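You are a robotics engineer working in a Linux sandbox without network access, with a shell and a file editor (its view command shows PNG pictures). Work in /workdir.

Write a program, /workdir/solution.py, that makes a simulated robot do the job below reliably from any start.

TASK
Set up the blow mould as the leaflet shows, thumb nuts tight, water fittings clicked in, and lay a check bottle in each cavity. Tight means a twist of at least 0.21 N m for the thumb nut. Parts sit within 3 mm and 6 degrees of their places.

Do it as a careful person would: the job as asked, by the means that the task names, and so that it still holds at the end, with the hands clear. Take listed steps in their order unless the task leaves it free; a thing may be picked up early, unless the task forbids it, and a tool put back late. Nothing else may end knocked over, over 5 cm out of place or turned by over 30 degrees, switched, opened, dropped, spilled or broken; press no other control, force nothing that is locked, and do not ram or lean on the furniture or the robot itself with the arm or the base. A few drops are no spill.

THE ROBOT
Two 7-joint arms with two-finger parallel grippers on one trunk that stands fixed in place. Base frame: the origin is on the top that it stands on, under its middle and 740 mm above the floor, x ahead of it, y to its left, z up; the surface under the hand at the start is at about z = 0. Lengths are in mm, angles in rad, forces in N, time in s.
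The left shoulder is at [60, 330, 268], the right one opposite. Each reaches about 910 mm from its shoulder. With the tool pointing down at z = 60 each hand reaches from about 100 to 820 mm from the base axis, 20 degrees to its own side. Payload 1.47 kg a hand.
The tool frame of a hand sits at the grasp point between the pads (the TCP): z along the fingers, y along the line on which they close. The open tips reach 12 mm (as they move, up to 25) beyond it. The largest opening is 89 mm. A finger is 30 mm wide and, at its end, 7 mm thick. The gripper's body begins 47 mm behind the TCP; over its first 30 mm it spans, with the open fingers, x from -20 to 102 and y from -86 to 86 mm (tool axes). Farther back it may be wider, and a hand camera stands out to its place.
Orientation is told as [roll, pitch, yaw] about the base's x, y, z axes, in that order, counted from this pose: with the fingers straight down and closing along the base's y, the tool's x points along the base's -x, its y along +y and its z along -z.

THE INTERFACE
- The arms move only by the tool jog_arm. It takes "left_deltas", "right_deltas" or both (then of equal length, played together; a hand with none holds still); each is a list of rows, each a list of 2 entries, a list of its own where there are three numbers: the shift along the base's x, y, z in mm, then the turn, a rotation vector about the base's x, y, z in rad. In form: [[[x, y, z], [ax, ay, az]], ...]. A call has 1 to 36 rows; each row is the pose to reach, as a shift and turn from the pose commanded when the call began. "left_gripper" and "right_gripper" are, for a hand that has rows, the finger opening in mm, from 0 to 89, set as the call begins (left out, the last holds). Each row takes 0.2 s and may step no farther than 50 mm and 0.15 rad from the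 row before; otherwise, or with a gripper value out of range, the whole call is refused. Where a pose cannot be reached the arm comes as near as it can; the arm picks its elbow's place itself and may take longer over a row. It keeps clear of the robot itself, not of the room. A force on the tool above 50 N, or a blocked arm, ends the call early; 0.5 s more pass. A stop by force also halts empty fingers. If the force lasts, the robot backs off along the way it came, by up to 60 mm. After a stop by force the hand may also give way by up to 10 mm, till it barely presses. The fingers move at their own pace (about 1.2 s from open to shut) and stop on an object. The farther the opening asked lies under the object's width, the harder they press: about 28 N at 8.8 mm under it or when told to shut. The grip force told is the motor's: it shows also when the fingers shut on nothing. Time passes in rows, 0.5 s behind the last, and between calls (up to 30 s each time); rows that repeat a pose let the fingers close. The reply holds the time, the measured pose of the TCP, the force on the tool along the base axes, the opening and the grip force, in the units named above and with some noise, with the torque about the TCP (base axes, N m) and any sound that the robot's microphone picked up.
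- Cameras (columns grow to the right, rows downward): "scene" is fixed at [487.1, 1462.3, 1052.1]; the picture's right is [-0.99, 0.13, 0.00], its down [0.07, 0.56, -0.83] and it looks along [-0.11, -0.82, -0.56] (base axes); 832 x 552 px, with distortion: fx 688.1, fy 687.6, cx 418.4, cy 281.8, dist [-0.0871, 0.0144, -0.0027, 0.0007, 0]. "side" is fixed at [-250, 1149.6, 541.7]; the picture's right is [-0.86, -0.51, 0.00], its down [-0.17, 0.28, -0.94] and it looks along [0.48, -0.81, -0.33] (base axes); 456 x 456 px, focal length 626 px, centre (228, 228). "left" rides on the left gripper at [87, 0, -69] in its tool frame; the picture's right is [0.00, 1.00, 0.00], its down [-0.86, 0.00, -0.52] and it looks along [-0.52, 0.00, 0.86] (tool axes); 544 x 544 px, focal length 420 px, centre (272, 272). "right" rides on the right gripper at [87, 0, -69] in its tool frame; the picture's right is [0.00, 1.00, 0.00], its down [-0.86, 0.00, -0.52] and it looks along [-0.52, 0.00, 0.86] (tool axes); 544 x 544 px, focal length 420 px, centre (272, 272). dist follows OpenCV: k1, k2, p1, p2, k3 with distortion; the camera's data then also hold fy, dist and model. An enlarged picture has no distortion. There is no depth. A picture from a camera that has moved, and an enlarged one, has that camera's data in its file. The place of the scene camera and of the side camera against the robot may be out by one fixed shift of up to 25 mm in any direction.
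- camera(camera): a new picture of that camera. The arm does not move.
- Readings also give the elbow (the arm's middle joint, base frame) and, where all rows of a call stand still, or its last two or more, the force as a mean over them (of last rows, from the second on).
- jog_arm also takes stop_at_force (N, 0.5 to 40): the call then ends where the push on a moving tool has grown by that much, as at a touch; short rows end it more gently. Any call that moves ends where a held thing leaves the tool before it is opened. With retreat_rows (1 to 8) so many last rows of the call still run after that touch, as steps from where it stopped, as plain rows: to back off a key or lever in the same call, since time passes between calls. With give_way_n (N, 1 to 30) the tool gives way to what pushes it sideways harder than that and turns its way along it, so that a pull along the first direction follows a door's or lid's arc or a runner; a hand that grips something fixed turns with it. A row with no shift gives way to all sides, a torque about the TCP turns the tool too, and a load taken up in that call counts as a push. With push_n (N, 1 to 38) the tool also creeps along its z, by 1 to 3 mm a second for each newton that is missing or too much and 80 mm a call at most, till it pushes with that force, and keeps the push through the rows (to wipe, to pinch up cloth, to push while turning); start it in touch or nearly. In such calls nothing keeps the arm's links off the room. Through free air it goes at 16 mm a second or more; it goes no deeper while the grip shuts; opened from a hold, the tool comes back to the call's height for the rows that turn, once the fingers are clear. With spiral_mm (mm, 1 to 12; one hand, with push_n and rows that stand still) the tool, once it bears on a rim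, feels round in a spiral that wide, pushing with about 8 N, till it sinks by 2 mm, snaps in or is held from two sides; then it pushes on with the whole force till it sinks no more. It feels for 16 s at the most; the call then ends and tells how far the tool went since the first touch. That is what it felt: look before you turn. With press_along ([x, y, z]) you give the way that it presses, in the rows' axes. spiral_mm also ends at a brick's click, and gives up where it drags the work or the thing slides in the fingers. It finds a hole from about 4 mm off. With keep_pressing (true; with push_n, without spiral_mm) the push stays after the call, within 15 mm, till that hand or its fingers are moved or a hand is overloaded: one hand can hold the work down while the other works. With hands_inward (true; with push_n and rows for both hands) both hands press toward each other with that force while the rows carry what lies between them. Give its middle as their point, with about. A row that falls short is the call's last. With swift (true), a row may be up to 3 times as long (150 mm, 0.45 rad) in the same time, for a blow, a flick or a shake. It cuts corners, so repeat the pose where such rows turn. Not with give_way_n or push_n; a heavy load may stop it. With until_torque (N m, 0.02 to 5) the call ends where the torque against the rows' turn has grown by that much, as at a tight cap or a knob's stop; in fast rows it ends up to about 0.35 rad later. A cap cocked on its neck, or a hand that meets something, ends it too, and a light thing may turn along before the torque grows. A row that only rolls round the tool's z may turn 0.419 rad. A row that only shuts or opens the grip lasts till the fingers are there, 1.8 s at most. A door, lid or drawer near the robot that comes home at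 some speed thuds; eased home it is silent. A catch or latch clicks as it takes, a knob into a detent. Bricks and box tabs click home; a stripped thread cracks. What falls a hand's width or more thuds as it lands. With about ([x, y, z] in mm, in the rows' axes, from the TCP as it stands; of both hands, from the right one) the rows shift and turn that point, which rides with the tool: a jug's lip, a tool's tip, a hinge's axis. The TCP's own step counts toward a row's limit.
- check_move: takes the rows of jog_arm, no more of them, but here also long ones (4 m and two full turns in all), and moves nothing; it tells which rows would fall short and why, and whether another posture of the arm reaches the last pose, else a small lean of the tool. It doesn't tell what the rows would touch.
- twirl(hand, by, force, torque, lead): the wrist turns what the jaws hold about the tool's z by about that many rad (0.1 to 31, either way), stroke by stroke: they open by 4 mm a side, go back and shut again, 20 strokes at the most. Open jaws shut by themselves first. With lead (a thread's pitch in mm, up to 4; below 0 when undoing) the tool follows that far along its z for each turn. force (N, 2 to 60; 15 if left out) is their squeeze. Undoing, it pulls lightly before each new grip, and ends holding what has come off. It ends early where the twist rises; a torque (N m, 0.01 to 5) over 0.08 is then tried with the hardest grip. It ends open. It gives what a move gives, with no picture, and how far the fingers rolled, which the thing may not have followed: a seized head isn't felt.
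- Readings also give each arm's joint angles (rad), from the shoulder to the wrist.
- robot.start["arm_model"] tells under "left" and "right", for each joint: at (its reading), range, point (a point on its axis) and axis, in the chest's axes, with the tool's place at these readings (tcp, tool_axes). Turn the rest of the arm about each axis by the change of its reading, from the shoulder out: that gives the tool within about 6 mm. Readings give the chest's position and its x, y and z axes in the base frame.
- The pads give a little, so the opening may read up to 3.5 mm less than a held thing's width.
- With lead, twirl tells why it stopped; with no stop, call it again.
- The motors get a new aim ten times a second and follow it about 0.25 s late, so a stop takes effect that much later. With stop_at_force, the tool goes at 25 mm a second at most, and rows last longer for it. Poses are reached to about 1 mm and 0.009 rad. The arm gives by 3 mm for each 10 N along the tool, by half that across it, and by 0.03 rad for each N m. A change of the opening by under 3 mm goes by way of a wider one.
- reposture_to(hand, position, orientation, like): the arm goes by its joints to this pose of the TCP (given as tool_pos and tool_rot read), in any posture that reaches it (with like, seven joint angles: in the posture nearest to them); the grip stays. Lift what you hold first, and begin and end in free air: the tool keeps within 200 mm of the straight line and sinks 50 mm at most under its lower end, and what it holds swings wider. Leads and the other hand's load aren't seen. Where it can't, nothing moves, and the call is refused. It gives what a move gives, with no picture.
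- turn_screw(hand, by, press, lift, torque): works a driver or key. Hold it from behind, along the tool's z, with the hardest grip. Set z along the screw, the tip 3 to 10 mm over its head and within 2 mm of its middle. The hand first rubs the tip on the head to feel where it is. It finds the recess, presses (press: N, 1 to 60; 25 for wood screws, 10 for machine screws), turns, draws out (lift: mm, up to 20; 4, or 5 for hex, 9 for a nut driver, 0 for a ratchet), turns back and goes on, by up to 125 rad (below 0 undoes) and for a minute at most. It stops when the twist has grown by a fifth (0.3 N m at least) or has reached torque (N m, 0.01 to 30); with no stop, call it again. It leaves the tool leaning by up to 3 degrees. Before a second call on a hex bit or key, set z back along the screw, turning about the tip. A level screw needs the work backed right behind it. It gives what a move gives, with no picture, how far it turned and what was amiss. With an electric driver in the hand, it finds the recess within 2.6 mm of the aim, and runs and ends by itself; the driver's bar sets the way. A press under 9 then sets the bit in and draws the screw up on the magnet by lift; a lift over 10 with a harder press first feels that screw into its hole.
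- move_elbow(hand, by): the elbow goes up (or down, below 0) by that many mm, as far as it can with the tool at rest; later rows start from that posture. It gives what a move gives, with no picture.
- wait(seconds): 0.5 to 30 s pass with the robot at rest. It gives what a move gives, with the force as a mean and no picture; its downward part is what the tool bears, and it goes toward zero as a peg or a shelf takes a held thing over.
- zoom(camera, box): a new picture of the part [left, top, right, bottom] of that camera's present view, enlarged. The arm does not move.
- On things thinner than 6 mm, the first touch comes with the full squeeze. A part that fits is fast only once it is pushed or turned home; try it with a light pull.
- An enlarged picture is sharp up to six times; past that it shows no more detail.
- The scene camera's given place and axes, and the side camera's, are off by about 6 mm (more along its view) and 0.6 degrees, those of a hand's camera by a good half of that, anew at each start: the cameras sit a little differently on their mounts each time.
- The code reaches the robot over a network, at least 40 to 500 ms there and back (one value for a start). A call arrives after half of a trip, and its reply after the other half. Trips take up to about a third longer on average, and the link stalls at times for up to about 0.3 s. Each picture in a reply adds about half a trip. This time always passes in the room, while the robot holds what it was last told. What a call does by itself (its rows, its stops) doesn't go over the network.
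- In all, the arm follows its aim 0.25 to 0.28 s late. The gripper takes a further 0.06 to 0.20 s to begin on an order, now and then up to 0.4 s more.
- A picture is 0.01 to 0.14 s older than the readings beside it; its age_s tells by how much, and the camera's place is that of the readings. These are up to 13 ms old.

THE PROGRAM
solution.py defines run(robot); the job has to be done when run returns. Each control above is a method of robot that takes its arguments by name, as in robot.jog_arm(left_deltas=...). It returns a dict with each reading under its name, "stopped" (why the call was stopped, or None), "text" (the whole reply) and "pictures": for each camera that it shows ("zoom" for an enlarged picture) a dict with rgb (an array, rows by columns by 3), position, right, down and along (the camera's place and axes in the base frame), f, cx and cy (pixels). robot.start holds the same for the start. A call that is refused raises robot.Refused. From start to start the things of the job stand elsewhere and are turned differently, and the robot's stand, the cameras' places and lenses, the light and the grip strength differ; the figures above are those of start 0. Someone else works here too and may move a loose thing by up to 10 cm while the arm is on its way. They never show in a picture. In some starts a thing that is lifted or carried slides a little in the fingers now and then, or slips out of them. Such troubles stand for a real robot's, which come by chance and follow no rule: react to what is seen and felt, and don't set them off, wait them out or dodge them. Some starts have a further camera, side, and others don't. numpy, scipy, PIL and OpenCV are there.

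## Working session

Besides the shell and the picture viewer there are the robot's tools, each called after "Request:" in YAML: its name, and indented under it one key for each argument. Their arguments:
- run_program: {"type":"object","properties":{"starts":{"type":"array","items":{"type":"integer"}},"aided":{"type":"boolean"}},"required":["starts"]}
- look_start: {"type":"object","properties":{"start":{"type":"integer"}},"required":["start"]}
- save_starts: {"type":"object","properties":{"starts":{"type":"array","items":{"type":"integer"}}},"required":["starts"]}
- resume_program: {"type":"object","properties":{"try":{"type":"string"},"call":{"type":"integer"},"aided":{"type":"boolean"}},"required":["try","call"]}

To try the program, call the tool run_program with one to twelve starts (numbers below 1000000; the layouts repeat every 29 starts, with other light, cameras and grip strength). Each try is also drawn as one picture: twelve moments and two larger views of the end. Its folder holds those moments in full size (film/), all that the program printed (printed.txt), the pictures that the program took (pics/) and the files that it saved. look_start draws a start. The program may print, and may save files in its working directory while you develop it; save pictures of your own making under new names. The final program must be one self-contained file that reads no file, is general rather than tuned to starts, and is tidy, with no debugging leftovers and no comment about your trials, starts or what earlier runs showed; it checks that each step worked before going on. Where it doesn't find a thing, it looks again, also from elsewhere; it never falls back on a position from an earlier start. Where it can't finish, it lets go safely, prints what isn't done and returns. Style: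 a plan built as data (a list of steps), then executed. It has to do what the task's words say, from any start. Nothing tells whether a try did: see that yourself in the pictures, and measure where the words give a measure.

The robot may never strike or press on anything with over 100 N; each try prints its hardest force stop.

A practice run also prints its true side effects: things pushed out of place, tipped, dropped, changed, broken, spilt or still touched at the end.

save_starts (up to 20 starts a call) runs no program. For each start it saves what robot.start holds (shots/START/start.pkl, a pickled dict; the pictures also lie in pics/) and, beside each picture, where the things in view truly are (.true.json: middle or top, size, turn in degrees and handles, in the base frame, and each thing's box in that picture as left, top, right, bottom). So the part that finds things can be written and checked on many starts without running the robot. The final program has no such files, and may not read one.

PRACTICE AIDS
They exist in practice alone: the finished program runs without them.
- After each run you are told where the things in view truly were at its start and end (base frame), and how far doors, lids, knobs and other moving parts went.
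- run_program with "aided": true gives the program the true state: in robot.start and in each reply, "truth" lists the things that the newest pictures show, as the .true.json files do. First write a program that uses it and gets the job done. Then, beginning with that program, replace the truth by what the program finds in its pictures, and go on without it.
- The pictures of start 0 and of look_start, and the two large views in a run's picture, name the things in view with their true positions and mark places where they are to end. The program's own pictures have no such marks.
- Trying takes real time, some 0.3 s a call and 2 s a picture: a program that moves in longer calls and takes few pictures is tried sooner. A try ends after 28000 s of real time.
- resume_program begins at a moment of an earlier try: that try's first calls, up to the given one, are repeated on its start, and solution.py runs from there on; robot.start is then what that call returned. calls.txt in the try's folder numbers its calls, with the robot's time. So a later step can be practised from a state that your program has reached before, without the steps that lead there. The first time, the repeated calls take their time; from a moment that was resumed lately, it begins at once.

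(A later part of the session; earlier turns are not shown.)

```bash
cd /workdir; cat dev/src/80_work.py
```

```text
# ---------------------------------------------------------------- doing the steps

ATTEMPTS = 12
TOLERANCE = (2.6, 0.09)     # mm and rad, a little under what the task allows
TIGHT = 0.32                # N m, with a margin over what the task asks
THREAD_LEAD = 1.25
BOTTLE_RADIUS = 23.2


class Worker:
    """Carries out the steps of the plan."""

    def __init__(self, robot):
        self.rig = Rig(robot)
        self.room, self.eyes = self.rig.room, Eyes(self.rig)
        self.planner = Planner(self.rig, self.eyes)
        self.fitted = {}        # the part of each step that is done, by the step's name
        self.fastened = set()   # the names of the steps whose parts were felt to be fast
        self.origin = None      # where the held thing was taken from

    def carry_out(self, step):
        """Work at a step until its part is found to sit in its place."""
        for _ in range(ATTEMPTS):
            thing = self.part_for(step)
            try:
                if not self.is_done(step, thing):
                    self.advance(step, thing)
            except Trouble as trouble:
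                print(f"{step.name}: {trouble}.")
                self.recover(step, thing)
                continue
            if self.is_done(step, thing):
                thing.placed, self.fitted[step.name] = True, thing
                return
        raise Trouble(f"gave up on the {step.name}")

    def review(self, step):
        """See that a step's part has stayed in its place, and take the step up again if it has not."""
        thing = self.fitted[step.name]
        if not self.is_found_in_place(step, thing):
            thing.placed = False
            del self.fitted[step.name]
            self.recover(step, thing)
            self.carry_out(step)

    def goal(self, step, hand=None):
        """A step's place, by one arm's own measure if a hand is given."""
        return self.eyes.mould_for.get(hand, self.eyes.mould.pose) @ step.place

    def sits(self, step, thing):
        return np.less(mismatch(step.kind, thing.pose, self.goal(step, self.rig.hand)), TOLERANCE).all()

    def is_done(self, step, thing):
        return self.sits(step, thing) and (not step.fasten or step.name in self.fastened)

    def is_on_seat(self, step, thing):
        local = inv(self.goal(step)) @ thing.pose
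        return norm(local[:2, 3]) < 3.5 and local[2, 3] < step.entry + 1 and local[2, 2] > 0.96

    def part_for(self, step):
        if all(thing.placed for thing in self.room.all_of(step.kind)):
            self.eyes.search()
        loose = [thing for thing in self.room.all_of(step.kind) if not thing.placed]
        if not loose:
            raise Trouble(f"no {step.kind.name} is to be found")
        return min(loose, key=lambda thing: norm((thing.pose - self.goal(step))[:3, 3]))

    def advance(self, step, thing):
        """Bring a step's part to its place, or at least to where it is easier to take."""
        ends = shifted(self.goal(step), Z * step.drop) @ np.array(step.kind.likes)
        move = self.planner.direct(thing, ends, axial=step.kind is NUT)
        if move is None:
            self.rearrange(thing)
            return
        self.fastened.discard(step.name)
        self.take_hold(thing, move)
        if not (step.fasten and self.is_on_seat(step, thing) and self.rig.is_caught()):
            self.carry(move)
            step.bring(self, step, shifted(move.end.place, -Z * step.drop))
        if step.fasten:
            step.fasten(self, step)
            self.fastened.add(step.name)
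        self.let_go(move.end.opening)
        if not self.is_found_in_place(step, thing, from_here=True):
            raise Trouble(f"the {thing.kind.name} is not found in its place")

    def recover(self, step, thing):
        """Free the hand after some trouble, and find the step's part again."""
        if self.rig.held:
            with contextlib.suppress(Trouble):
                self.put_back()
        self.stand_down()
        if not (thing.kind is BOTTLE and not thing.rechecked and self.feel_for_bottle(step, thing)):
            self.eyes.find_again(thing)

    # ---- checking

    def is_found_in_place(self, step, thing, from_here=False):
        if thing.kind is BOTTLE:
            return self.feel_for_bottle(step, thing) and self.sits(step, thing)
        thing.pose = self.goal(step, self.rig.hand)
        views = [self.rig.view(thing.middle, thing.shape.radius + 14)] if from_here else []
        return self.eyes.measure(thing, views) > 0.55 and self.sits(step, thing)

    def feel_for_bottle(self, step, thing):
        """A bottle hardly shows in its cavity, so touch its top. Tells whether it lies there, and notes how high."""
        rig = self.rig
        top = apply(self.goal(step), Z * 32) + Z * BOTTLE_RADIUS
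        poses = np.array([frame(top + Z * (45 + tip(0)), turn(Z * yaw) @ HAND_DOWN) for yaw in circle(8)])
        rig.reach(poses, np.zeros(len(poses)))
        rig.jaws(0)
        above = rig.aim
        if rig.glide(shifted(above, -Z * 30), 4, stop_at_force=2.5):
            rig.glide(shifted(above, -Z * 51), 1, stop_at_force=2.5)
        excess = rig.tool()[2, 3] - tip(0) - top[2]
        rig.glide(above, 10)
        if -3.5 < excess < 13:
            thing.pose = shifted(self.goal(step, rig.hand), Z * excess)
        return -3.5 < excess < 13

    # ---- taking and leaving

    def take_hold(self, thing, move):
        rig, start, grip = self.rig, move.start, move.grip
        self.planner.failed.append((move.hand, start.place @ grip.pose))
        rig.travel(move.hand, start.posture, hover_over(start.place @ grip.pose, start.place, thing.kind))
        rig.jaws(start.opening)
        seen = self.eyes.sight(thing, 8)
        if seen.merit < 0.45 and not thing.rechecked:
            self.planner.failed.pop()
            raise Trouble(f"the {thing.kind.name} is not where it was")
        place = seen.pose @ inv(thing.pose) @ start.place if seen.merit > 0.45 else start.place
        thing.pose, tool = place, place @ grip.pose @ frame(-Y * rig.cameras[rig.hand].aside)
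        if rig.hand_clearance(tool[None], start.opening, [thing])[0] < -0.5 or not rig.can_glide(tool):
            raise Trouble(f"the hand does not get at the {thing.kind.name}")
        if not rig.approach(tool, way_out(tool), 16):
            raise Trouble(f"the hand met something on its way to the {thing.kind.name}")
        rig.jaws(0)
        if not -3.5 < rig.gap - grip.width < 2:
            rig.jaws(start.opening)
            raise Trouble(f"the {thing.kind.name} was not gripped squarely")
        self.planner.failed.pop()
        self.origin = start._replace(place=place)
        rig.take(thing, grip.pose)

    def carry(self, move):
        rig, end, tool = self.rig, move.end, move.end.place @ move.grip.pose
        rig.rise()
        try:
            rig.travel(move.hand, end.posture, hover_over(tool, end.place, rig.held.kind))
        except Trouble:
            self.planner.failed += [(move.hand, tool)] if rig.held else []
            raise

    def set_down(self, stop):
        tool = shifted(stop.place, -Z) @ self.rig.grasp
        self.rig.approach(tool, way_out(tool), 10, force=2.5)
        self.let_go(stop.opening)

    def let_go(self, opening):
        self.rig.held = None
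        self.rig.jaws(opening)
        self.rig.rise()

    def rearrange(self, thing):
        """Set a thing down where and how it is easier to take."""
        move = self.planner.by_way_of_bench(thing)
        self.take_hold(thing, move)
        self.carry(move)
        self.eyes.check_grasp()
        self.set_down(move.end)
        self.eyes.find_again(thing)

    def put_back(self):
        """Return what the hand holds to where it was taken from."""
        rig, origin = self.rig, self.origin
        rig.rise()
        rig.travel(rig.hand, origin.posture, hover_over(origin.place @ rig.grasp, origin.place, rig.held.kind))
        self.set_down(origin)

    def stand_down(self):
        """Lower what the hand still holds until it bears, let go of it and draw the hand clear."""
        rig = self.rig
        rig.held = None
        with contextlib.suppress(Trouble):
            if rig.is_gripping:
                rig.glide(rig.tool())
                rig.glide(shifted(rig.aim, -Z * rig.aim[2, 3]), 4, stop_at_force=3)
                rig.jaws(rig.gap + 10)
            rig.rise()

    # ---- bringing a part onto its seat

    def insert(self, step, place, leads=(), depth=0.0, force=4.0):
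        """Lower the held part by way of some offsets to depth mm above its place, feeling for the seat at need."""
        rig, thing, hover = self.rig, self.rig.held, self.rig.aim
        for _ in range(3):
            self.eyes.check_grasp()
            seat = self.eyes.mould_error(apply(place, thing.shape.middle)) @ place
            lowest = shifted(seat, Z * max(depth, step.drop)) @ rig.grasp
            if rig.hand_clearance(lowest[None], rig.gap, [thing])[0] < -1:
                raise Trouble(f"the {thing.kind.name} has slid too far in the fingers")
            way = [shifted(seat, offset) @ rig.grasp for offset in leads or [Z * (step.entry + 3)]]
            if all(rig.glide(tool, 4, stop_at_force=force) for tool in way):
                rig.trim()
                if self.lower_to(seat[2, 3] + depth, force) < 1.5:
                    return
                rig.feel_round()
                if self.lower_to(seat[2, 3] + depth, force) < 2.2:
                    return
            rig.glide(shifted(rig.aim, Z * (hover[2, 3] - rig.aim[2, 3])), 8)
        raise Trouble(f"the {thing.kind.name} does not go in")

    def lower_to(self, height, force):
        """Lower the held part to a height, or until it bears. Gives how far above that height it is then."""
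        rig = self.rig
        rig.glide(shifted(rig.aim, Z * (height - 0.7 - rig.held.pose[2, 3])), 1.5, stop_at_force=force)
        return rig.held.pose[2, 3] - height

    def push_to_end(self, step, place):
        """Lower an insert a little short of its end of the pocket, and slide it up to that end."""
        rig, outward = self.rig, self.eyes.mould.pose[:3, 0] * np.sign(step.place[0, 3])
        self.insert(step, shifted(place, -4 * outward), depth=2.5)
        short = (place - rig.held.pose)[:3, 3] @ outward
        rig.glide(shifted(rig.aim, (short + 1.5) * outward), 1, stop_at_force=7)
        self.lower_to(place[2, 3], 5)

    def lay_on_stud(self, step, place):
        """Bring a bar down beside the inserts' blocks, and in over its stud."""
        aside, over_stud = 3 * self.eyes.mould.pose[:3, 0] * np.sign(step.place[0, 3]), STUD_TOP - MOULD_TOP + 2
        self.insert(step, place, [Z * (step.entry + 5) + aside, Z * over_stud + aside, Z * over_stud], depth=1)

    def start_thread(self, step, place):
        """Set a nut on its stud, and turn it under a light push until it holds."""
        rig, nut = self.rig, self.rig.held
        for _ in range(2):
            self.insert(step, place, depth=7.4, force=3)
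            if rig.roll_room() < 2.7:
                rig.roll(rig.roll_room() - 2.7, nut.middle)
            for _ in range(5):
                if rig.lean(-0.8 * Z)[2] > 3:
                    break
            rig.roll(2.5, nut.middle)
            if rig.is_caught():
                return
            rig.rise()
        raise Trouble("the thumb nut does not take the thread")

    def set_in_port(self, step, place):
        self.insert(step, place, depth=6)

    def lay_in_cavity(self, step, place):
        """Bring a bottle's bottom up to the base insert while its mouth is still above the neck's lip, and lower it."""
        rig, along = self.rig, self.eyes.mould.pose[:3, 0]
        self.insert(step, shifted(place, 3 * along), depth=16, force=2.5)
        rig.glide(shifted(rig.aim, -8 * along), 0.8, stop_at_force=2.5)
        rig.glide(shifted(rig.tool(), 1.3 * along))
        self.lower_to(place[2, 3] + step.drop - 1.3, 2.5)

    # ---- making a part fast

    def tighten(self, step):
        """Take a centred grip on a nut that is on its thread, and turn it until it is tight."""
        rig, nut = self.rig, self.rig.held
        rig.held = None
        rig.jaws(rig.gap + 9)
        axis = self.goal(step, rig.hand)[:3, 3] * (1, 1, 0)
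        upright = turned(rig.aim, swing(rig.aim[:3, 2], -Z), axis)[:3, :3]
        rig.glide(frame(axis + Z * (nut.pose[2, 3] + 5 + tip(nut.kind.holds[0].width)), upright), 2, stop_at_force=5)
        for _ in range(6):
            stop = rig.command("twirl", None, hand=rig.hand, by=20, lead=THREAD_LEAD, torque=TIGHT)["stopped"]
            if stop and "torque asked for" in stop:
                return
            if stop:
                break
        raise Trouble(f"the thumb nut does not get tight ({stop})")

    def click_in(self, step):
        """Press a fitting home, giving way sideways, and try it with a light pull."""
        rig, force = self.rig, np.zeros(3)
        for _ in range(14):
            force = rig.lean(0.2 * force * (1, 1, 0) - 1.5 * Z)
            if force[2] > (10 if rig.has_snapped else 25):
                break
        if not rig.is_caught():
            raise Trouble(f"the {step.kind.name} does not click in")
```

```bash
cd /workdir; cat dev/src/50_rig.py dev/src/90_plan.py dev/src/95_run.py
```

```text
# ---------------------------------------------------------------- the room and the robot in it

WALL = 770.0
CRUISE = 75.0       # on its way the hand stays above this height, and so above any loose part


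def way_out(tools):
    """The direction, in the plane of the pads, that leads up and away from the arms' columns."""
    way, closing = Z + off_columns(tools, 170), tools[..., :3, 1]
    return unit(way - (way * closing).sum(-1, keepdims=True) * closing)


class Room:
    """The bench and the things on it, as far as they are known."""

    def __init__(self, arms):
        self.things = [Thing(ARM_COLUMN, frame(arm.base)) for arm in arms] + [Thing(POLE, frame())]

    def all_of(self, *kinds):
        return [thing for thing in self.things if thing.kind in kinds]

    def besides(self, *some):
        return [thing for thing in self.things if thing not in some]

    def distance(self, points, ignore=(), reach=20.0, bench=True):
        """How far each point is from the nearest thing, up to reach."""
        flat = points.reshape(-1, 3)
        x, y, z = columns = flat.T.copy()
        d = np.minimum(np.minimum(z if bench else reach, WALL - x), reach)
        least, most = columns.min(1, initial=np.inf), columns.max(1, initial=-np.inf)
        for thing in self.besides(*ignore):
            corners, margin = apply(thing.pose, thing.shape.corners), reach + thing.kind.berth
            low, high = corners.min(0) - margin, corners.max(0) + margin
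            if (least < high).all() and (most > low).all():
                near = np.flatnonzero((z < high[2]) & (y > low[1]) & (y < high[1]) & (x > low[0]) & (x < high[0]))
                to_thing = thing.shape.bulk_distance(apply(inv(thing.pose), flat[near]))
                d[near] = np.minimum(d[near], to_thing - thing.kind.berth)
        return d.reshape(points.shape[:-1])

    def lift_to_stand(self, thing):
        """How far a level thing must be raised to stand on what is under it; 0 if nothing is near."""
        skin = apply(thing.pose, thing.shape.skin)
        foot, lifts = skin[skin[:, 2] < skin[:, 2].min() + 0.3], steps(-3, 3, 0.1)
        foot = 0.8 * foot + 0.2 * foot.mean(0)
        ignore = [thing, *(other for other in self.things if other.kind.berth)]
        sunk = self.distance(foot + lifts[:, None, None] * Z, ignore).min(1) < -0.05
        return lifts[sunk.argmin()] if sunk[0] and not sunk[-1] else 0.0

    def touch(self, thing):
        """The gap between a thing and the rest, below zero where they overlap."""
        skin = apply(thing.pose, thing.shape.skin)
        near = [other for other in self.besides(thing)
                if norm(other.middle - thing.middle) < other.shape.radius + thing.shape.radius + 10]
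        return min([skin[:, 2].min()] + [o.shape.distance(apply(inv(o.pose), skin)).min() for o in near])


class Rig:
    """The robot. One hand works at a time while the other is parked."""

    def __init__(self, robot):
        self.robot, self.reading = robot, robot.start
        self.arms = {hand: Arm(robot.start, hand) for hand in HANDS}
        self.aims = {hand: self.tool(hand) for hand in HANDS}
        self.cameras = {hand: Camera(inv(self.tool(hand)) @ given_pose(robot.start["pictures"][hand]), np.eye(4))
                        for hand in HANDS}
        self.room = Room(self.arms.values())
        self.parking = {hand: self.arms[hand].mirror * (-0.7 * side, -0.2, 2.1 * side, 1.4, 0, 1.6, 0)
                        for hand, side in zip(HANDS, SIDES)}
        self.parked, self.hand = set(), HANDS[0]
        self.held, self.grasp, self.held_gap, self.has_snapped = None, None, 0.0, False

    # ---- readings

    def tool(self, hand=None):
        hand = hand or self.hand
        axes = Rotation.from_euler("xyz", self.reading[f"{hand}_tool_rot"]).as_matrix() @ HAND_DOWN
        return frame(self.reading[f"{hand}_tool_pos"], axes)

    def joints(self, hand=None):
        return np.array(self.reading[f"{hand or self.hand}_joint angles"])

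    @property
    def gap(self):
        return self.reading[f"{self.hand}_finger_gap"]

    @property
    def is_gripping(self):
        return self.gap > 3 and self.reading[f"{self.hand}_finger_force"] > 8

    @property
    def aim(self):
        return self.aims[self.hand]

    # ---- single calls

    def command(self, name, aim, **arguments):
        """Make a call that should leave the working hand at aim."""
        try:
            self.reading = getattr(self.robot, name)(**arguments)
        except self.robot.Refused as refusal:
            raise Trouble(f"{name} was refused: {refusal}") from refusal
        fell_short = self.reading["stopped"] or "out of reach" in self.reading["text"]
        self.aims[self.hand] = self.tool() if fell_short or aim is None else aim
        self.has_snapped |= "snap" in self.reading["text"]
        if self.held:
            self.held.pose = self.tool() @ inv(self.grasp)
            if self.gap < self.held_gap - 4:
                thing, self.held = self.held, None
                raise Trouble(f"the {thing.kind.name} slipped out of the fingers")
        return self.reading

    def rows(self, poses):
        return {f"{self.hand}_deltas": [[(pose - self.aim)[:3, 3].tolist(),
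                                         rotvec(pose[:3, :3] @ self.aim[:3, :3].T).tolist()] for pose in poses]}

    def line_to(self, pose, pace):
        shift, spin = (pose - self.aim)[:3, 3], rotvec(pose[:3, :3] @ self.aim[:3, :3].T)
        count = int(np.clip(np.ceil(max(norm(shift) / pace, norm(spin) / 0.12)), 1, 36))
        return [between(self.aim, pose, k / count) for k in range(1, count + 1)]

    def jog(self, poses, **options):
        return self.command("jog_arm", poses[-1], **self.rows(poses), **options)

    def glide(self, pose, pace=25.0, **options):
        """Move in a straight line by pace mm a row. Tells whether the move ran to its end."""
        start, way = self.aim, (pose - self.aim)[:3, 3]
        reply = self.jog(self.line_to(pose, pace), **options)
        if "on the row's line" in reply["text"]:
            self.aims[self.hand] = between(start, pose, (self.tool() - start)[:3, 3] @ way / (way @ way + 1e-9))
        return not reply["stopped"] and "out of reach" not in reply["text"]

    def can_glide(self, pose):
        return "fall short" not in self.robot.check_move(**self.rows(self.line_to(pose, 25)))["text"]

    def lean(self, shift):
        """Shift the aim a little, and give the force on the tool once it stands."""
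        return np.array(self.jog([shifted(self.aim, shift)] * 4)[f"{self.hand}_mean force"])

    def roll(self, by, about):
        """Turn the hand, clockwise from above, about the vertical through a point."""
        self.jog([turned(self.aim, -Z * t, about) for t in np.sign(by) * steps(0, abs(by), 0.14)])

    def roll_room(self):
        """How far the wrist can turn clockwise."""
        arm = self.arms[self.hand]
        return arm.limits[6, 1] - self.joints()[6] * (arm.axes[6] @ arm.tool[:3, 2])

    def feel_round(self):
        """Search in a spiral for the way down, and leave the tool bearing no load."""
        reply = self.command("jog_arm", None, **self.rows([self.aim] * 2), push_n=9, spiral_mm=3.5,
                             press_along=[0, 0, -1])
        for _ in range(0 if reply["stopped"] else 10):
            if self.lean(Z)[2] < 1:
                break
        self.aims[self.hand] = self.tool()

    def jaws(self, gap):
        self.jog([self.aim], **{f"{self.hand}_gripper": float(np.clip(gap, 0, WIDEST))})

    def take(self, thing, grip):
        """Note that the jaws have shut on a thing, and so have centred and squared it."""
        slide = (inv(thing.pose @ grip) @ self.tool())[:3, 3] * (1, 0, 1) - Y * self.cameras[self.hand].aside
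        self.held, self.grasp, self.held_gap, self.has_snapped = thing, grip @ frame(slide), self.gap, False

    def view(self, point=None, half=None):
        """A picture from the working hand, enlarged to half mm around a point if one is given."""
        camera = self.cameras[self.hand]
        if point is None:
            picture = self.robot.camera(camera=self.hand)["pictures"][self.hand]
        else:
            p = apply(inv(self.tool() @ camera.mount @ camera.correction), point)
            size = int(np.clip(2 * FOCAL * half / p[2], PIXELS / 6, PIXELS))
            corner = np.clip(PIXELS / 2 + FOCAL * p[:2] / p[2] - size / 2, 0, PIXELS - size).astype(int)
            picture = self.robot.zoom(camera=self.hand, box=[*corner.tolist(), *(corner + size).tolist()])
            picture = picture["pictures"]["zoom"]
        balls = [ball for hand, arm in self.arms.items()
                 for ball, joint in zip(zip(arm.balls(self.joints(hand)), arm.ball_radii), arm.ball_joints)
                 if joint < 4 or hand != self.hand]
        return View(picture, camera, fingers(round(self.gap)), balls)

    # ---- short moves

    def approach(self, pose, way, last, force=4.0):
        """Come to a pose against a direction, carefully over the last mm. Tells whether nothing was in the way."""
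        if not self.glide(shifted(pose, way * last), 5, stop_at_force=force):
            return False
        offset = self.trim()
        self.glide(shifted(pose, offset), 2.5, stop_at_force=force)
        return norm((self.tool() - pose)[:3, 3]) < 2.5

    def trim(self):
        """Aim off by part of the error with which the tool stands. Gives that offset."""
        offset = 0.6 * (self.aim - self.tool())[:3, 3]
        if norm(offset) < 0.3:
            return 0 * offset
        self.glide(shifted(self.aim, offset))
        return offset

    def rise(self):
        """Draw the hand, with what it holds, up to where it can travel."""
        for _ in range(4):
            lowest, way = apply(self.tool(), self.load())[:, 2].min(), way_out(self.aim)
            if lowest > CRUISE - 3:
                return
            if not self.glide(shifted(self.aim, way * (CRUISE - lowest) / way[2]), 5, stop_at_force=15):
                break
        raise Trouble("the hand does not come up freely")

    def is_caught(self):
        """Whether the held thing withstands a light pull."""
        self.glide(self.tool())
        caught = any(self.lean(0.9 * Z)[2] < -4.2 for _ in range(7))
        self.glide(self.tool())
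        return caught

    # ---- clearances

    def arm_clearance(self, hand, q):
        """The room that the links have, for a stack of postures, with the other arm parked."""
        arm, other = self.arms[hand], HANDS[hand == "left"]
        balls, outer = arm.balls(q), (arm.ball_joints >= 3) & (arm.ball_joints <= 5)
        to_room = self.room.distance(balls[:, outer], reach=75) - arm.ball_radii[outer]
        parked = self.arms[other].balls(self.parking[other])
        to_other = norm(balls[:, :, None] - parked, axis=-1) - arm.ball_radii[:, None] - arm.ball_radii
        return np.minimum.reduce([arm.own_clearance(balls), to_room.min(1) - 5, to_other.min((1, 2)) - 15])

    def hand_clearance(self, poses, gap, ignore=(), reach=20.0):
        """The room that the hand has, for a stack of poses."""
        to_fingers = self.room.distance(apply(poses, fingers(round(gap)).shape.skin), ignore, reach)
        to_palm = self.room.distance(apply(poses, PALM.skin), ignore, reach + 3) - 3
        return np.minimum.reduce([to_fingers.min(1), to_palm.min(1), column_clearance(poses, gap)])

    def postures(self, hand, *stations):
        """For each run through the stations (stacks of poses): the posture at the first, and a cost of the run."""
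        arm, count = self.arms[hand], len(stations[0])
        best, costs = np.zeros((count, 7)), np.full(count, np.inf)
        for swivel in SWIVELS:
            wanted = np.flatnonzero(costs > abs(swivel))
            q, first = arm.seeds(stations[0][wanted], swivel), None
            cost = np.full(len(wanted), abs(swivel))
            for poses in stations:
                last, (q, usable) = q, arm.solve(poses[wanted], q)
                usable &= first is None or abs(q - last).max(1) < 1.0
                room = np.full(len(q), -np.inf)
                room[usable] = self.arm_clearance(hand, q[usable])
                to_stop = np.minimum(q - arm.limits[:, 0], arm.limits[:, 1] - q).min(1)
                cost += np.where(room < 2, np.inf, np.maximum(0, 1 - room / 25))
                cost += 2 * np.maximum(0, 0.3 - to_stop) + np.maximum(0, 1.0 - q[:, 3])
                first = q if first is None else first
            better = cost < costs[wanted]
            best[wanted[better]], costs[wanted[better]] = first[better], cost[better]
        return best, costs

    # ---- travelling

    def load(self):
        """Points of the working hand and of what it holds, in the tool's frame."""
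        points = [fingers(round(self.gap)).shape.skin[::3], PALM.skin]
        if self.held:
            points.append(apply(inv(self.grasp), self.held.shape.skin))
        return np.vstack(points)

    def leeway(self, q):
        tools = self.arms[self.hand].pose(q)
        points = apply(tools, self.load())
        return np.minimum.reduce([self.room.distance(points, [self.held], 25).min(1),
                                  points[..., 2].min(1) - CRUISE + 15,
                                  column_clearance(tools, self.gap) - 4, self.arm_clearance(self.hand, q) + 5])

    def escapes(self, q):
        """A posture, and others like it with the tool drawn up, or up and out."""
        arm = self.arms[self.hand]
        tool = arm.pose(q)
        shifts = [lift * way for lift in (25, 60, 110, 180, 260) for way in (Z, Z + X, Z + off_columns(tool, 260))]
        raised, usable = arm.solve(np.array([shifted(tool, shift) for shift in shifts]), np.tile(q, (len(shifts), 1)))
        return list(dict.fromkeys(map(tuple, [q, *raised[usable & (abs(raised - q) < 1.5).all(1)]])))

    def route(self, goal):
        """Postures from here to the goal, by as short a way as will do, between which the joints may move evenly."""
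        @functools.cache
        def leeway(a, b):
            return self.leeway(joint_line(a, b, 0.06)).min()

        outs, ins = self.escapes(self.joints()), self.escapes(goal)
        middle = (self.joints() + goal) / 2
        detours = [(), *([(middle[0], -0.2, middle[2], elbow, 0, elbow - 0.2, middle[6])] for elbow in (1.7, 2.2))]
        ways = [list(dict.fromkeys([outs[0], a, *detour, b, ins[0]])) for a in outs for b in ins for detour in detours]
        ways.sort(key=lambda way: (0.2 + norm(np.diff(way, axis=0), axis=1)).sum())
        at_ends = self.leeway(np.array([outs[0], ins[0]])).min()
        for needed, way in itertools.product((15, 7), ways):
            legs = list(zip(way, way[1:]))
            if all(leeway(a, b) > min(needed, at_ends - 2) for a, b in legs[-1:] + legs):
                return [q for a, b in legs for q in joint_line(a, b, [1.1] * 6 + [7])[1:]]
        raise Trouble("the arm finds no clear way")

    def reach(self, poses, costs, hands=HANDS):
        """Bring a hand to the best of some poses that it can get to."""
        options = []
        for hand in hands:
            postures, strain = self.postures(hand, poses)
            total = costs + 0.5 * strain + 0.08 * abs(postures - self.joints(hand)).max(1) + 0.5 * (hand != self.hand)
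            options += [(total[i], hand, postures[i], poses[i]) for i in np.flatnonzero(np.isfinite(total))]
        for _, hand, posture, pose in sorted(options, key=lambda option: option[0])[:6]:
            with contextlib.suppress(Trouble):
                return self.travel(hand, posture, pose)
        raise Trouble("no hand gets there")

    def travel(self, hand, goal, pose):
        """Bring a hand to a posture, with its tool at a pose, after parking the other."""
        other = HANDS[hand == "left"]
        if other not in self.parked:
            self.hand = other
            self.follow(self.route(self.parking[other]))
            self.parked.add(other)
        self.hand = hand
        self.parked.discard(hand)
        self.follow(self.route(goal), pose)

    def follow(self, route, last_pose=None):
        for q in route:
            pose = last_pose if q is route[-1] and last_pose is not None else self.arms[self.hand].pose(q)
            angles = Rotation.from_matrix(pose[:3, :3] @ HAND_DOWN).as_euler("xyz")
            reply = self.command("reposture_to", pose, hand=self.hand, position=pose[:3, 3].tolist(),
                                 orientation=angles.tolist(), like=q.tolist())
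            if reply["stopped"]:
                raise Trouble(f"the arm was stopped on its way: {reply['stopped']}")
# ---------------------------------------------------------------- the plan

# place: the part's pose in the mould's frame. entry: how far above it the part meets its seat's rim.
# bring, fasten: how it gets there and how it is made fast. drop: how far above its place it may be let go.
Step = namedtuple("Step", "name kind place entry bring fasten drop", defaults=[Worker.insert, None, 0])
BLUE_SIDE, RED_SIDE = SIDES
SIDE_NAMES = {BLUE_SIDE: "on the blue side", RED_SIDE: "on the red side"}
STUD_NAMES = {1: "on the far stud", -1: "on the near stud"}


def in_pocket(kind, x, side, **how):
    return Step(f"{kind.name} {SIDE_NAMES[side]}", kind, frame((x, side * POCKET_Y, POCKET_FLOOR)), **how)


def on_stud(kind, end, height, **how):
    return Step(f"{kind.name} {STUD_NAMES[end]}", kind, frame((end * STUD_X, 0, MOULD_TOP + height)), **how)


def in_hole(kind, x, side, spigot, **how):
    return Step(f"{kind.name} {SIDE_NAMES[side]}", kind, frame((x, side * HOLE_Y, MOULD_TOP - spigot)), spigot, **how)


def in_cavity(kind, x, side, **how):
    place = frame((x, side * POCKET_Y, POCKET_FLOOR + INSERT_HEIGHT - 0.7), turn(Y * np.pi / 2))
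    return Step(f"{kind.name} {SIDE_NAMES[side]}", kind, place, **how)


PLAN = [
    *(in_pocket(BASE, -49.25, side, entry=15.4, bring=Worker.push_to_end) for side in SIDES),
    *(in_pocket(NECK, 44.75, side, entry=15.4, bring=Worker.push_to_end) for side in SIDES),
    *(in_pocket(BODY, -4.5, side, entry=INSERT_HEIGHT) for side in SIDES),
    *(on_stud(BAR, end, 4.1, entry=22.5, bring=Worker.lay_on_stud, drop=3) for end in SIDES),
    *(on_stud(NUT, end, 8.1, entry=10.1, bring=Worker.start_thread, fasten=Worker.tighten) for end in SIDES),
    in_hole(BLUE, PORT_X, BLUE_SIDE, 11, bring=Worker.set_in_port, fasten=Worker.click_in),
    in_hole(RED, PORT_X, RED_SIDE, 11, bring=Worker.set_in_port, fasten=Worker.click_in),
    *(in_hole(BUSH, -side * GUIDE_X, side, 12.9) for side in SIDES),
    *(in_hole(PIN, side * GUIDE_X, side, 12.8) for side in SIDES),
    *(in_cavity(BOTTLE, -37.2, side, entry=24, bring=Worker.lay_in_cavity, drop=6.7) for side in SIDES),
]
UNCLAMPED = [step for step in PLAN if step.kind in (BLUE, RED, BUSH, PIN, BOTTLE)]
def run(robot):
    worker = Worker(robot)
    try:
        worker.eyes.survey()
        for step in PLAN:
            worker.carry_out(step)
        for step in UNCLAMPED:
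            worker.review(step)
    except Trouble as trouble:
        print(f"Stopped: {trouble}.")
    finally:
        worker.stand_down()
        for step in PLAN:
            if step.name not in worker.fitted:
                print(f"Not done: {step.name}.")
```

```bash
cd /workdir; cat dev/src/60_look.py; cat dev/x_work.py
```

```text
# ---------------------------------------------------------------- looking about

def looking_poses(point, distances, leans, yaws):
    """Tool poses whose camera looks at a point, leaning from the vertical by each of the leans."""
    poses = []
    for distance, lean, yaw in itertools.product(distances, leans, yaws):
        camera = frame(axes=turn(Z * yaw) @ turn(Y * (0.545 - lean)) @ HAND_DOWN) @ frame(axes=CAMERA[:3, :3])
        poses.append(shifted(camera, point - distance * camera[:3, 2]) @ inv(CAMERA))
    return np.array(poses)


class Eyes:
    """Finds things with the hand cameras and keeps the room up to date."""

    def __init__(self, rig):
        self.rig, self.room, self.bench, self.mould = rig, rig.room, None, None
        self.doubts = []
        self.mould_for = {}     # the mould's pose by each arm's own measure

    def go_look(self, poses, costs, hands=HANDS):
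        """Bring a hand to the best of some looking poses, and open its fingers out of the picture."""
        rig = self.rig
        clear = (rig.hand_clearance(poses, WIDEST) > 14) & (apply(poses, PALM.skin)[..., 2].min(1) > CRUISE + 60)
        rig.reach(poses, np.where(clear, costs, np.inf), hands)
        if rig.gap < WIDEST - 3:
            rig.jaws(WIDEST)

    def look_at(self, point, half, earlier=(), hands=HANDS, distance=320, lean=0.55, ignore=()):
        """A picture of half mm around a point, from a side that the earlier views did not have."""
        poses = looking_poses(point, [distance], (0.25, 0.545, 0.8), circle(12))
        eyes = (poses @ CAMERA)[:, :3, 3]
        marks = point + np.vstack([8 * sphere(8), ring(0 * Z, 20, 12)[:, :3]])
        marks = marks[self.room.distance(marks, ignore) > 0]
        seen = in_sight(np.tile(marks, (len(eyes), 1)), np.repeat(eyes, len(marks), 0), self.room.besides(*ignore))
        costs = 0.3 * (~seen).reshape(len(eyes), -1).sum(1) + 1.5 * abs(np.arccos(unit(eyes - point)[:, 2]) - lean)
        for view in earlier:
            costs += 3 * np.maximum(0, 0.8 - np.arccos(np.clip(unit(eyes - point) @ unit(view.eye - point), -1, 1)))
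        self.go_look(poses, costs, hands)
        return self.rig.view(point, half)

    def look_down(self, x, y, height=500.0, yaw=0.0):
        """A wide picture of the bench around a spot."""
        leans, yaws = (0, 0.2, 0.4), yaw + np.array([0, 0.3, -0.3, 0.7, -0.7, 1.5, -1.5, np.pi])
        costs = np.add.outer(4 * np.array(leans), 1.5 * abs(yaws - yaw)).ravel()
        self.go_look(looking_poses(np.array([x, y, 0.0]), [height], leans, yaws), costs,
                     [HANDS[y < 0]] if self.mould is None else HANDS)
        return self.rig.view()

    def fit_flat(self, kind, pose, views, span):
        """How well, and at what level pose within span mm of a guess, a large thing suits the views."""
        others = [thing for thing in self.room.things if thing.kind is not kind or kind is BAR]
        near = [shifted(turned(pose, Z * t, pose[:3, 3]), shift) for t in (-0.04, 0, 0.04)
                for shift in grid(*[steps(-span, span, 4)] * 2, [0])]
        pose = scan(kind.shape, pose, np.array(near), views, 2.5, others)
        pose = refine(kind.shape, pose, views, ON_LEVEL, others, (6, 4, 3))
        return agreement(kind.shape, pose, views, others, 2.5), pose

    def find_flat(self, overview, kind, height, level=0.0):
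        """Add the large flat thing whose top, at that height, shows in the overview as a grey oblong."""
        top = kind.shape.solids[0]
        for spot in overview.oblongs(*(top.high - top.low)[:2], height, self.room.all_of(MOULD, TRAY, BAR)):
            fits = [self.fit_flat(kind, spot @ frame(Z * level, turn(Z * yaw)), overview.views, 24)
                    for yaw in ((0,) if kind is BAR else (0, np.pi))]
            score, pose = max(fits, key=lambda fit: fit[0])
            if score > 0.55:
                self.room.things.append(Thing(kind, pose))
                return self.room.things[-1]
        return None

    def calibrate(self, wide_views):
        """Fit the mounts of both cameras, and the mould's pose, to pictures of the mould."""
        spots = ((0, 100, 0.25), (-40, 0, 0.8), (40, -60, 0.545), (0, 0, 0.25), (-30, 60, 0.545), (0, -90, 0.545))
        for hand, side in zip(HANDS[::-1], SIDES[::-1]):
            views, wide = [], [view for view in wide_views if view.camera is self.rig.cameras[hand]]
            for x, y, lean in spots:
                point = apply(self.mould.pose, (x, side * y, MOULD_TOP + 10))
                views.append(self.look_at(point, 200, views, [hand], distance=260, lean=lean))
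                pose = adjust_camera(MOULD.shape, self.mould.pose, views + wide) if len(views) > 2 else None
                if pose is not None and sum(agreement(MOULD.shape, pose, [view]) > 0.5 for view in views) > 2:
                    self.mould_for[hand] = pose
                    self.rig.cameras[hand].aside = np.median([jaws_aside(view) for view in views + wide])
                    break
            else:
                raise Trouble(f"the {hand} camera's pictures of the mould do not agree")
        self.mould.pose = between(*self.mould_for.values())

    def survey(self):
        """Find the mould, calibrate the cameras on it, and find everything else."""
        views = [self.look_down(290, y) for y in (-130, 130)]
        for view in views:
            view.camera.tint = bench_tint([view])
        for more in ((), (-380, 380), (0,)):
            views += [self.look_down(330, y) for y in more]
            self.mould = self.find_flat(Overview(views), MOULD, MOULD_TOP)
            if self.mould:
                break
        else:
            raise Trouble("the mould is not to be seen")
        middle = self.mould.pose[1, 3]
        views += [self.look_down(310, middle + y) for y in (500, 250, 0, -250, -500)]
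        for camera in self.rig.cameras.values():
            camera.tint = bench_tint([view for view in views if view.camera is camera])
        behind = frame(self.mould.pose[:3, 3] + 260 * X, LEAFLET_LEAN)
        leaflet = Thing(LEAFLET, self.fit_flat(LEAFLET, behind, views, 40)[1])
        self.room.things.append(leaflet)
        self.calibrate(views)
        leaflet.pose = self.fit_flat(LEAFLET, leaflet.pose, views, 12)[1]
        self.bench = Overview(views).bench()
        self.gather(views)
        self.search()

    def missing(self):
        return [kind for kind in (*SMALL_KINDS, BAR) if len(self.room.all_of(kind)) < kind.count]

    def search(self, near=None):
        """Look over the bench, first near a point, until no part is missing. In the end the doubtful ones count."""
        ys = self.mould.pose[1, 3] + np.array([500, 250, 0, -250, -500])
        rounds = [[(310, y, 500, 0) for y in ys],
                  [(x, y, 400, yaw) for x, yaw in ((170, 1.5), (470, -1.5)) for y in ys]]
        if near is not None:
            rounds.insert(0, [(np.clip(near[0], 200, 450), near[1] + y, 450, 0) for y in (-70, 70)])
        for spots in rounds:
            views = []
            for spot in spots if self.missing() else ():
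                with contextlib.suppress(Trouble):
                    views.append(self.look_down(*spot))
            if views:
                self.forget_moved(views)
                self.gather(views)
        for thing in sorted(self.doubts, key=lambda doubt: -doubt.merit):
            if thing.kind in self.missing() and self.room.touch(thing) > -3:
                self.room.things.append(thing)
        self.doubts = []

    def forget_moved(self, views):
        """Take those loose things out of the room that the views no longer show in their places."""
        for thing in self.room.all_of(*SMALL_KINDS, BAR, TRAY):
            others, marks = self.room.besides(thing), apply(thing.pose, thing.shape.skin[::5])
            clear = [view for view in views if view.sees(marks, others).mean() > 0.6
                     and not robot_mask(view)[view.silhouette([thing])].any()]
            if clear and not thing.placed and agreement(thing.shape, thing.pose, clear, others, 1.2) < 0.25:
                self.room.things.remove(thing)

    def find_again(self, thing):
        """Look for a thing where it last was, and then farther off."""
        self.room.things.remove(thing)
        last = thing.middle
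        if self.room.touch(thing) > 5:
            last = self.resting_point(last + np.outer(np.arange(0, last[2], 2), -Z))
        found = self.check_lead([thing.kind], last)
        if found:
            found.rechecked = norm(found.middle - thing.middle) < 3
        self.search(last)

    def inspect(self, kinds, point):
        """Look at a point from two or three sides, and tell what is there."""
        radius, views, thing = max(kind.shape.radius for kind in kinds), [], None
        for lean in (0.55, 0.55, 0.25):
            aim = thing.middle if thing else point
            views.append(self.look_at(aim, 28 + radius, views, [self.rig.hand] if views else HANDS, lean=lean))
            if len(views) > 1:
                thing = identify(kinds, point, views, self.room)
                if thing and thing.merit > CERTAIN and thing.is_level:
                    break
        return thing

    def check_lead(self, kinds, point):
        """Add the thing that is at a point to the room, or keep it in mind if it is doubtful."""
        with contextlib.suppress(Trouble):
            thing = self.inspect(kinds, point)
            if thing and thing.merit > LIKELY:
                self.room.things.append(thing)
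                return thing
            self.doubts += [thing] if thing else []
        return None

    def gather_flat(self, views):
        """Find the tray with its bottles, and the bars on their rest."""
        overview = Overview(views)
        tray = not self.room.all_of(TRAY) and self.find_flat(overview, TRAY, 18)
        while BAR in self.missing() and self.find_flat(overview, BAR, 20, level=16):
            bars = [bar for bar in self.room.all_of(BAR) if not bar.placed]
            if len(bars) == BAR.count and not self.room.all_of(BAR_REST):
                rest = frame((bars[0].middle + bars[1].middle) * (0.5, 0.5, 0), bars[0].pose[:3, :3])
                rest = refine(BAR_REST.shape, rest, views, ON_LEVEL, bars, (5, 3, 2))
                self.room.things.append(Thing(BAR_REST, rest))
        for y in (-40, 40):
            if tray and BOTTLE in self.missing():
                self.check_lead([BOTTLE], apply(tray.pose, (73, y, 42)))

    def gather(self, views):
        """Inspect what the views show besides the known things, until no part is missing."""
        self.gather_flat(views)
        masks = [unexplained(view, self.room, self.bench) for view in views]
        for cue in masks[0]:
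            duds = []
            while len(duds) < 5:
                kinds = [kind for kind in self.missing() if cue in (kind.colour.replace("clear", "grey"), "sharp")]
                leads = [(area, self.aim_point(view, pixel)) for view, mask in zip(views, masks)
                         for area, pixel in blobs(view, mask[cue]) if kinds and area > 30]
                leads = [lead for lead in leads if all(norm(lead[1] - dud) > 20 for dud in duds)]
                if not leads:
                    break
                point = max(leads, key=lambda lead: lead[0])[1]
                thing = self.check_lead(kinds, point)
                if thing is None:
                    duds.append(point)
                    continue
                for view, mask in zip(views, masks):
                    covered = view.silhouette([thing], 5)
                    for layer in mask.values():
                        layer &= ~covered

    def resting_point(self, points):
        """The first of some falling points at which a small thing would lie on what is there."""
        below = points - Z * 17
        return points[np.argmax(self.room.distance(below, self.room.all_of(ARM_COLUMN, POLE, LEAFLET)) < 0)]

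    def aim_point(self, view, pixel):
        return self.resting_point(view.on_level(np.tile(pixel, (40, 1)), np.linspace(100, 0, 40)[:, None]))

    # ---- close looks from where the hand is

    def slid(self, thing, views, span):
        """The pose that suits the views best of those to which a thing may have slid by up to span mm."""
        shifts = grid(*[steps(-span, span, 1)] * 2, [0])
        near = shifted(np.tile(thing.pose, (len(shifts), 1, 1)), shifts)
        return scan(thing.shape, thing.pose, near, views, 0.7, self.room.besides(thing))

    def sight(self, thing, span):
        """The thing as one picture shows it within span mm of where it is taken to be, with its merit."""
        view, others = self.rig.view(thing.middle, thing.shape.radius + span + 8), self.room.besides(thing)
        fits = [refine(thing.shape, pose, [view], ON_LEVEL, others, (1.6, 1.0, 0.6, 0.4))
                for pose in (thing.pose, self.slid(thing, [view], span))]
        scores = [agreement(thing.shape, pose, [view], others, 0.5) for pose in fits]
        better = int(scores[1] > scores[0] + 0.03)
        return Thing(thing.kind, fits[better], (view,), scores[better])

    def measure(self, thing, views=()):
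        """Fit a thing, near where it is taken to be, to pictures from two sides. Gives how well they agree."""
        views, others = list(views), self.room.besides(thing)
        while len(views) < 2:
            views.append(self.look_at(thing.middle, thing.shape.radius + 14, views,
                                      [self.rig.hand] if views else HANDS, distance=240, ignore=[thing]))
        guesses = [thing.pose, shifted(thing.pose, 4 * Z), shifted(thing.pose, 9 * Z), self.slid(thing, views, 14)]
        fits = [refine(thing.shape, pose, views, ANYHOW, others) for pose in guesses]
        scores = [agreement(thing.shape, pose, views, others, 0.5) - 0.03 * (i > 0) for i, pose in enumerate(fits)]
        thing.pose = fits[np.argmax(scores)]
        return max(scores)

    def check_grasp(self):
        """Measure how the held thing sits in the fingers.

        A slide along the line of sight hardly shows, so it is believed only on strong evidence.
        """
        rig, thing, shape = self.rig, self.rig.held, self.rig.held.shape
        view, others = rig.view(thing.middle, shape.radius + 14), self.room.besides(thing)
        gripped, closing = view.tool @ inv(rig.grasp), view.tool[:3, 1]
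        middle, pads = apply(gripped, shape.middle), apply(view.tool, Z * (tip(rig.gap) - 6))
        ray = unit(np.cross(closing, np.cross(middle - view.eye, closing)))
        axes = np.column_stack([np.cross(closing, ray), closing, ray])
        slides = grid(steps(-14, 14, 0.7), [0], (-6, 0, 6)) @ axes.T
        near = np.vstack([shifted(np.tile(turned(gripped, closing * t, pads), (len(slides), 1, 1)), slides)
                          for t in steps(-0.3, 0.3, 0.06)])
        scanned = scan(shape, gripped, near, [view], 0.6, others)
        scanned = shifted(scanned, ray * ((middle - apply(scanned, shape.middle)) @ ray))
        freedom = np.kron(np.eye(2), axes) @ np.diag([1.0, 0.5, 0, 0.004, 0.05, 0.004])
        fits = []
        for pose in (gripped, *(shifted(scanned, ray * depth) for depth in steps(-8, 8, 2))):
            pose = refine(shape, pose, [view], freedom, others, (1.6, 1.0, 0.6, 0.4, 0.3))
            across, _, along = abs((apply(pose, shape.middle) - middle) @ axes)
            doubt = 0.04 * bool(fits) + 0.005 * across + along * (0.035 if across < 1.5 else 0.01)
            fits.append((agreement(shape, pose, [view], others) - doubt, pose))
        score, pose = max(fits, key=lambda fit: fit[0])
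        if score < 0.35:
            raise Trouble(f"the {thing.kind.name} does not sit in the fingers as it should")
        rig.grasp = inv(pose) @ view.tool
        thing.pose = rig.tool() @ inv(rig.grasp)

    def mould_error(self, point):
        """The correction that a picture from here gives for places on the mould near a point."""
        view, others = self.rig.view(point, 90), self.room.besides(self.mould)
        known = self.mould_for[self.rig.hand]
        pose = refine(MOULD.shape, known, [view], ON_LEVEL / 8, others, (1.6, 1.0, 0.6, 0.4))
        is_sound = norm(apply(pose @ inv(known), point) - point) < 2.5 and agreement(
            MOULD.shape, pose, [view], others) > 0.4
        return (pose if is_sound else known) @ inv(self.mould.pose)
exec(open('/workdir/dev/x_log.py').read())
import resource,traceback,re,sys,io
VERB=open('verbose.txt','w')
def vp(*a): print(*a,file=VERB,flush=True)
NC=[0]; TRUTH={}
class Spy:
    def __init__(s,r): s.r=r; s.start=r.start; s.Refused=r.Refused
    def __getattr__(s,n):
        f=getattr(s.r,n)
        def g(**k):
            try: out=f(**k)
            except s.Refused as e:
                r=W[0].rig; vp('   REFUSED',n,r.hand,'from',r.joints(),r.tool()[:3,3],'to',np.array(k.get('like',0)),np.array(k.get('position',0)),'gap',r.gap,'held',r.held and r.held.kind.name,e); raise
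            NC[0]+=1
            if 'truth' in out: TRUTH['now']=out['truth']
            if n in('jog_arm','twirl','reposture_to'):
                h=W[0].rig.hand; d=k.get(h+'_deltas'); opts={a:b for a,b in k.items() if not a.endswith('_deltas') and a not in('like','orientation','position','hand')}
                extra=[l.replace('the force on the tool changed by as much as was asked; the commanded pose now lies on the row\'s line, as far along as the tool got','touch') for l in out['text'].split('\n') if l.strip() and 'joints allow' not in l and not l.startswith(HANDS[h=='left']+'_') and not re.match(r'(t|left_\w+( angles)?|right_\w+( angles)?|chest \w+):',l)]
                vp('   #%d'%NC[0],n[:5],h[0],np.round(d[-1][0],1) if d else '',len(d) if d else '',opts or '','->',np.array(out[h+'_tool_pos']),'F',np.array(out[h+'_contact_force']),'gap',out[h+'_finger_gap'],' | '.join(extra)[:400])
            return out
        return g
W=[]
def wrap(cls,name,after):
    f=getattr(cls,name)
    def g(self,*a,**k):
        pre=self.rig.grasp.copy() if self.rig.grasp is not None else None; t=time.time()
        r=f(self,*a,**k); after(self,a,r,pre,time.time()-t); return r
    setattr(cls,name,g)
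def tilt(p): return np.degrees(np.arccos(np.clip(-p[2,2],-1,1)))
def a_direct(s,a,m,pre,t):
    if m: vp(' move',a[0].kind.name,a[0].middle.round(),'%s c%.1f(%.1f %.1f %.1f) tilt %.0f->%.0f open %.0f tip %s end %s %.0fs'%(m.hand,m.cost,m.grip.cost,m.start.cost,m.end.cost,tilt(m.start.place@m.grip.pose),tilt(m.end.place@m.grip.pose),m.start.opening-m.grip.width,(m.grip.pose[:3,3]+tip(m.grip.width)*m.grip.pose[:3,2]).round(0),m.end.place[:3,3].round(0),t))
wrap(Planner,'direct',a_direct)
def a_sight(s,a,r,pre,t):
    vp('  sight v%d'%r.views[0].n,a[0].kind.name,'shift',r.middle-a[0].middle,'turn %.3f'%mismatch(r.kind,r.pose,a[0].pose)[1],'merit %.2f'%r.merit); LOG.setdefault('sights',[]).append((r.views[0].n,r.kind.name,a[0].pose,r.pose,[(x.kind.name,x.pose) for x in s.room.besides(a[0])]))
wrap(Eyes,'sight',a_sight)
_agree=agreement; LAST=[]
def agreement(*a,**k):
    r=_agree(*a,**k); LAST.append(r); del LAST[:-3]; return r
_cg=Eyes.check_grasp
def true_near(th):
    c=[t for t in TRUTH.get('now') or [] if t.get('name')==th.kind.name and 'centre' in t]
    if not c: return None
    return min(c,key=lambda t:norm(np.array(t['centre'])-th.middle))
def cg(s):
    pre=s.rig.grasp.copy(); th=s.rig.held; room=[(x.kind.name,x.pose) for x in s.room.besides(th)]
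    try: _cg(s)
    finally:
        tool=LOG['views'][-1]['tool']; d=inv(s.rig.grasp)@pre; m=apply(inv(pre),th.shape.middle); t=true_near(th)
        tr='' if not t else 'true slide %s tilt %s'%(apply(inv(tool),t['centre'])-m,t.get('tilt'))
        p1=tool@inv(s.rig.grasp)
        vp('  grasp v%d'%(len(LOG['views'])-1),th.kind.name,'slide',apply(d,m)-m,'turn',(rotvec(d[:3,:3])*1000).round(),'agree %.2f'%_agree(th.shape,p1,[LASTV[0]],s.room.besides(th)),tr); LOG.setdefault('grasps',[]).append((len(LOG['views'])-1,th.kind.name,tool@inv(pre),p1,room))
Eyes.check_grasp=cg
LASTV=[None]; _v2=Rig.view
def v2(s,*a,**k): LASTV[0]=_v2(s,*a,**k); return LASTV[0]
Rig.view=v2
_ms=Eyes.measure
def ms(s,th,views=()):
    p0=th.pose; r=_ms(s,th,views); t=true_near(th); m0=apply(p0,th.shape.middle)
    vp('  measure v%d'%(len(LOG['views'])-1),th.kind.name,'off',th.middle-m0,'turn %.3f'%mismatch(th.kind,th.pose,p0)[1],'merit %.2f'%r,'' if not t else 'true off %s tilt %s'%(t['centre']-m0,t.get('tilt')))
    LOG.setdefault('sights',[]).append((len(LOG['views'])-1,th.kind.name,p0,th.pose,[(x.kind.name,x.pose) for x in s.room.besides(th)])); return r
Eyes.measure=ms
wrap(Worker,'feel_for_bottle',lambda s,a,r,pre,t: vp('  feel',r,'excess %.1f'%(a[1].pose[2,3]-s.goal(a[0])[2,3])))
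wrap(Eyes,'mould_error',lambda s,a,r,pre,t: vp('  mould v%d'%(len(LOG['views'])-1),'vs own',apply(r@s.mould.pose@inv(s.mould_for[s.rig.hand]),a[0])-a[0],'vs mean',apply(r,a[0])-a[0],'yaw %.1f'%(1000*yaw_of(r)),'agree %.2f'%LAST[-1]))
_print=print
def print(*a,**k):
    if 'file' in k: return _print(*a,**k)
    vp(*a)
    if not str(a[0]).startswith('  identify'): _print('#%d'%NC[0],*a,**k)
_co=Worker.carry_out
def snap(w): pickle.dump(dict(room=[(x.kind.name,x.pose,x.placed,x.merit) for x in w.room.things],cams={h:(c.mount,c.correction,c.tint,c.aside) for h,c in w.rig.cameras.items()},mf=w.eyes.mould_for,bench=w.eyes.bench,aims=w.rig.aims,hand=w.rig.hand,parked=w.rig.parked,fitted={k:w.room.things.index(t) for k,t in w.fitted.items()},start={k:W[1][k] for k in('arm_model','chest position')},call=NC[0],tool=w.rig.tool()),open('snap%d.pkl'%NC[0],'wb'))
def co(s,step):
    if 'surveyed' not in LOG: LOG['surveyed']=[(x.kind.name,x.pose) for x in s.room.things]; LOG['bench']=s.eyes.bench
    vp('== STEP',step.name,'call',NC[0],'real %.0f'%(time.time()-T0)); snap(s); _co(s,step)
Worker.carry_out=co
_init=Worker.__init__
def init(s,robot):
    W.append(s); W.append(robot.start)
    import os
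    if 'arm_model' not in robot.start or robot.start['t']>1:
        kinds={k.name:k for k in (*SMALL_KINDS,BAR,MOULD,TRAY,BAR_REST,LEAFLET,ARM_COLUMN,POLE)}
        d=pickle.load(open(open('/workdir/dev/resume.txt').read().strip(),'rb')); robot.start={**robot.start,**d['start']}; W[1]=robot.start
        robot.start['pictures']={h:dict(position=[0,0,0],right=X,down=Y,along=Z) for h in HANDS}
        _init(s,robot); s.room.things[:]=[Thing(kinds[n],p,placed=pl,merit=m) for n,p,pl,m in d['room']]
        for h,c in d['cams'].items(): s.rig.cameras[h]=Camera(*c)
        s.eyes.mould=s.room.all_of(MOULD)[0]; s.eyes.mould_for=d['mf']; s.eyes.bench=d['bench']; s.rig.hand=d['hand']; s.rig.parked=set(); NC[0]=d['call']
        s.fitted={k:s.room.things[i] for k,i in d['fitted'].items()}; s.eyes.survey=lambda:None; s.fastened=set(s.fitted)
        co0=Worker.carry_out; Worker.carry_out=lambda self,st: None if st.name in self.fitted else co0(self,st)
    else: _init(s,robot)
Worker.__init__=init
_run=run
def run(robot):
    try: _run(Spy(robot))
    except Exception: print(traceback.format_exc())
    finally: save(W[0].rig)
    _print(' '*1200); _print('fitted',len(W[0].fitted),'calls',NC[0],'views',len(LOG['views']),'real %.0f cpu %.0f mem %d'%(time.time()-T0,time.process_time(),resource.getrusage(0).ru_maxrss/1000))
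```

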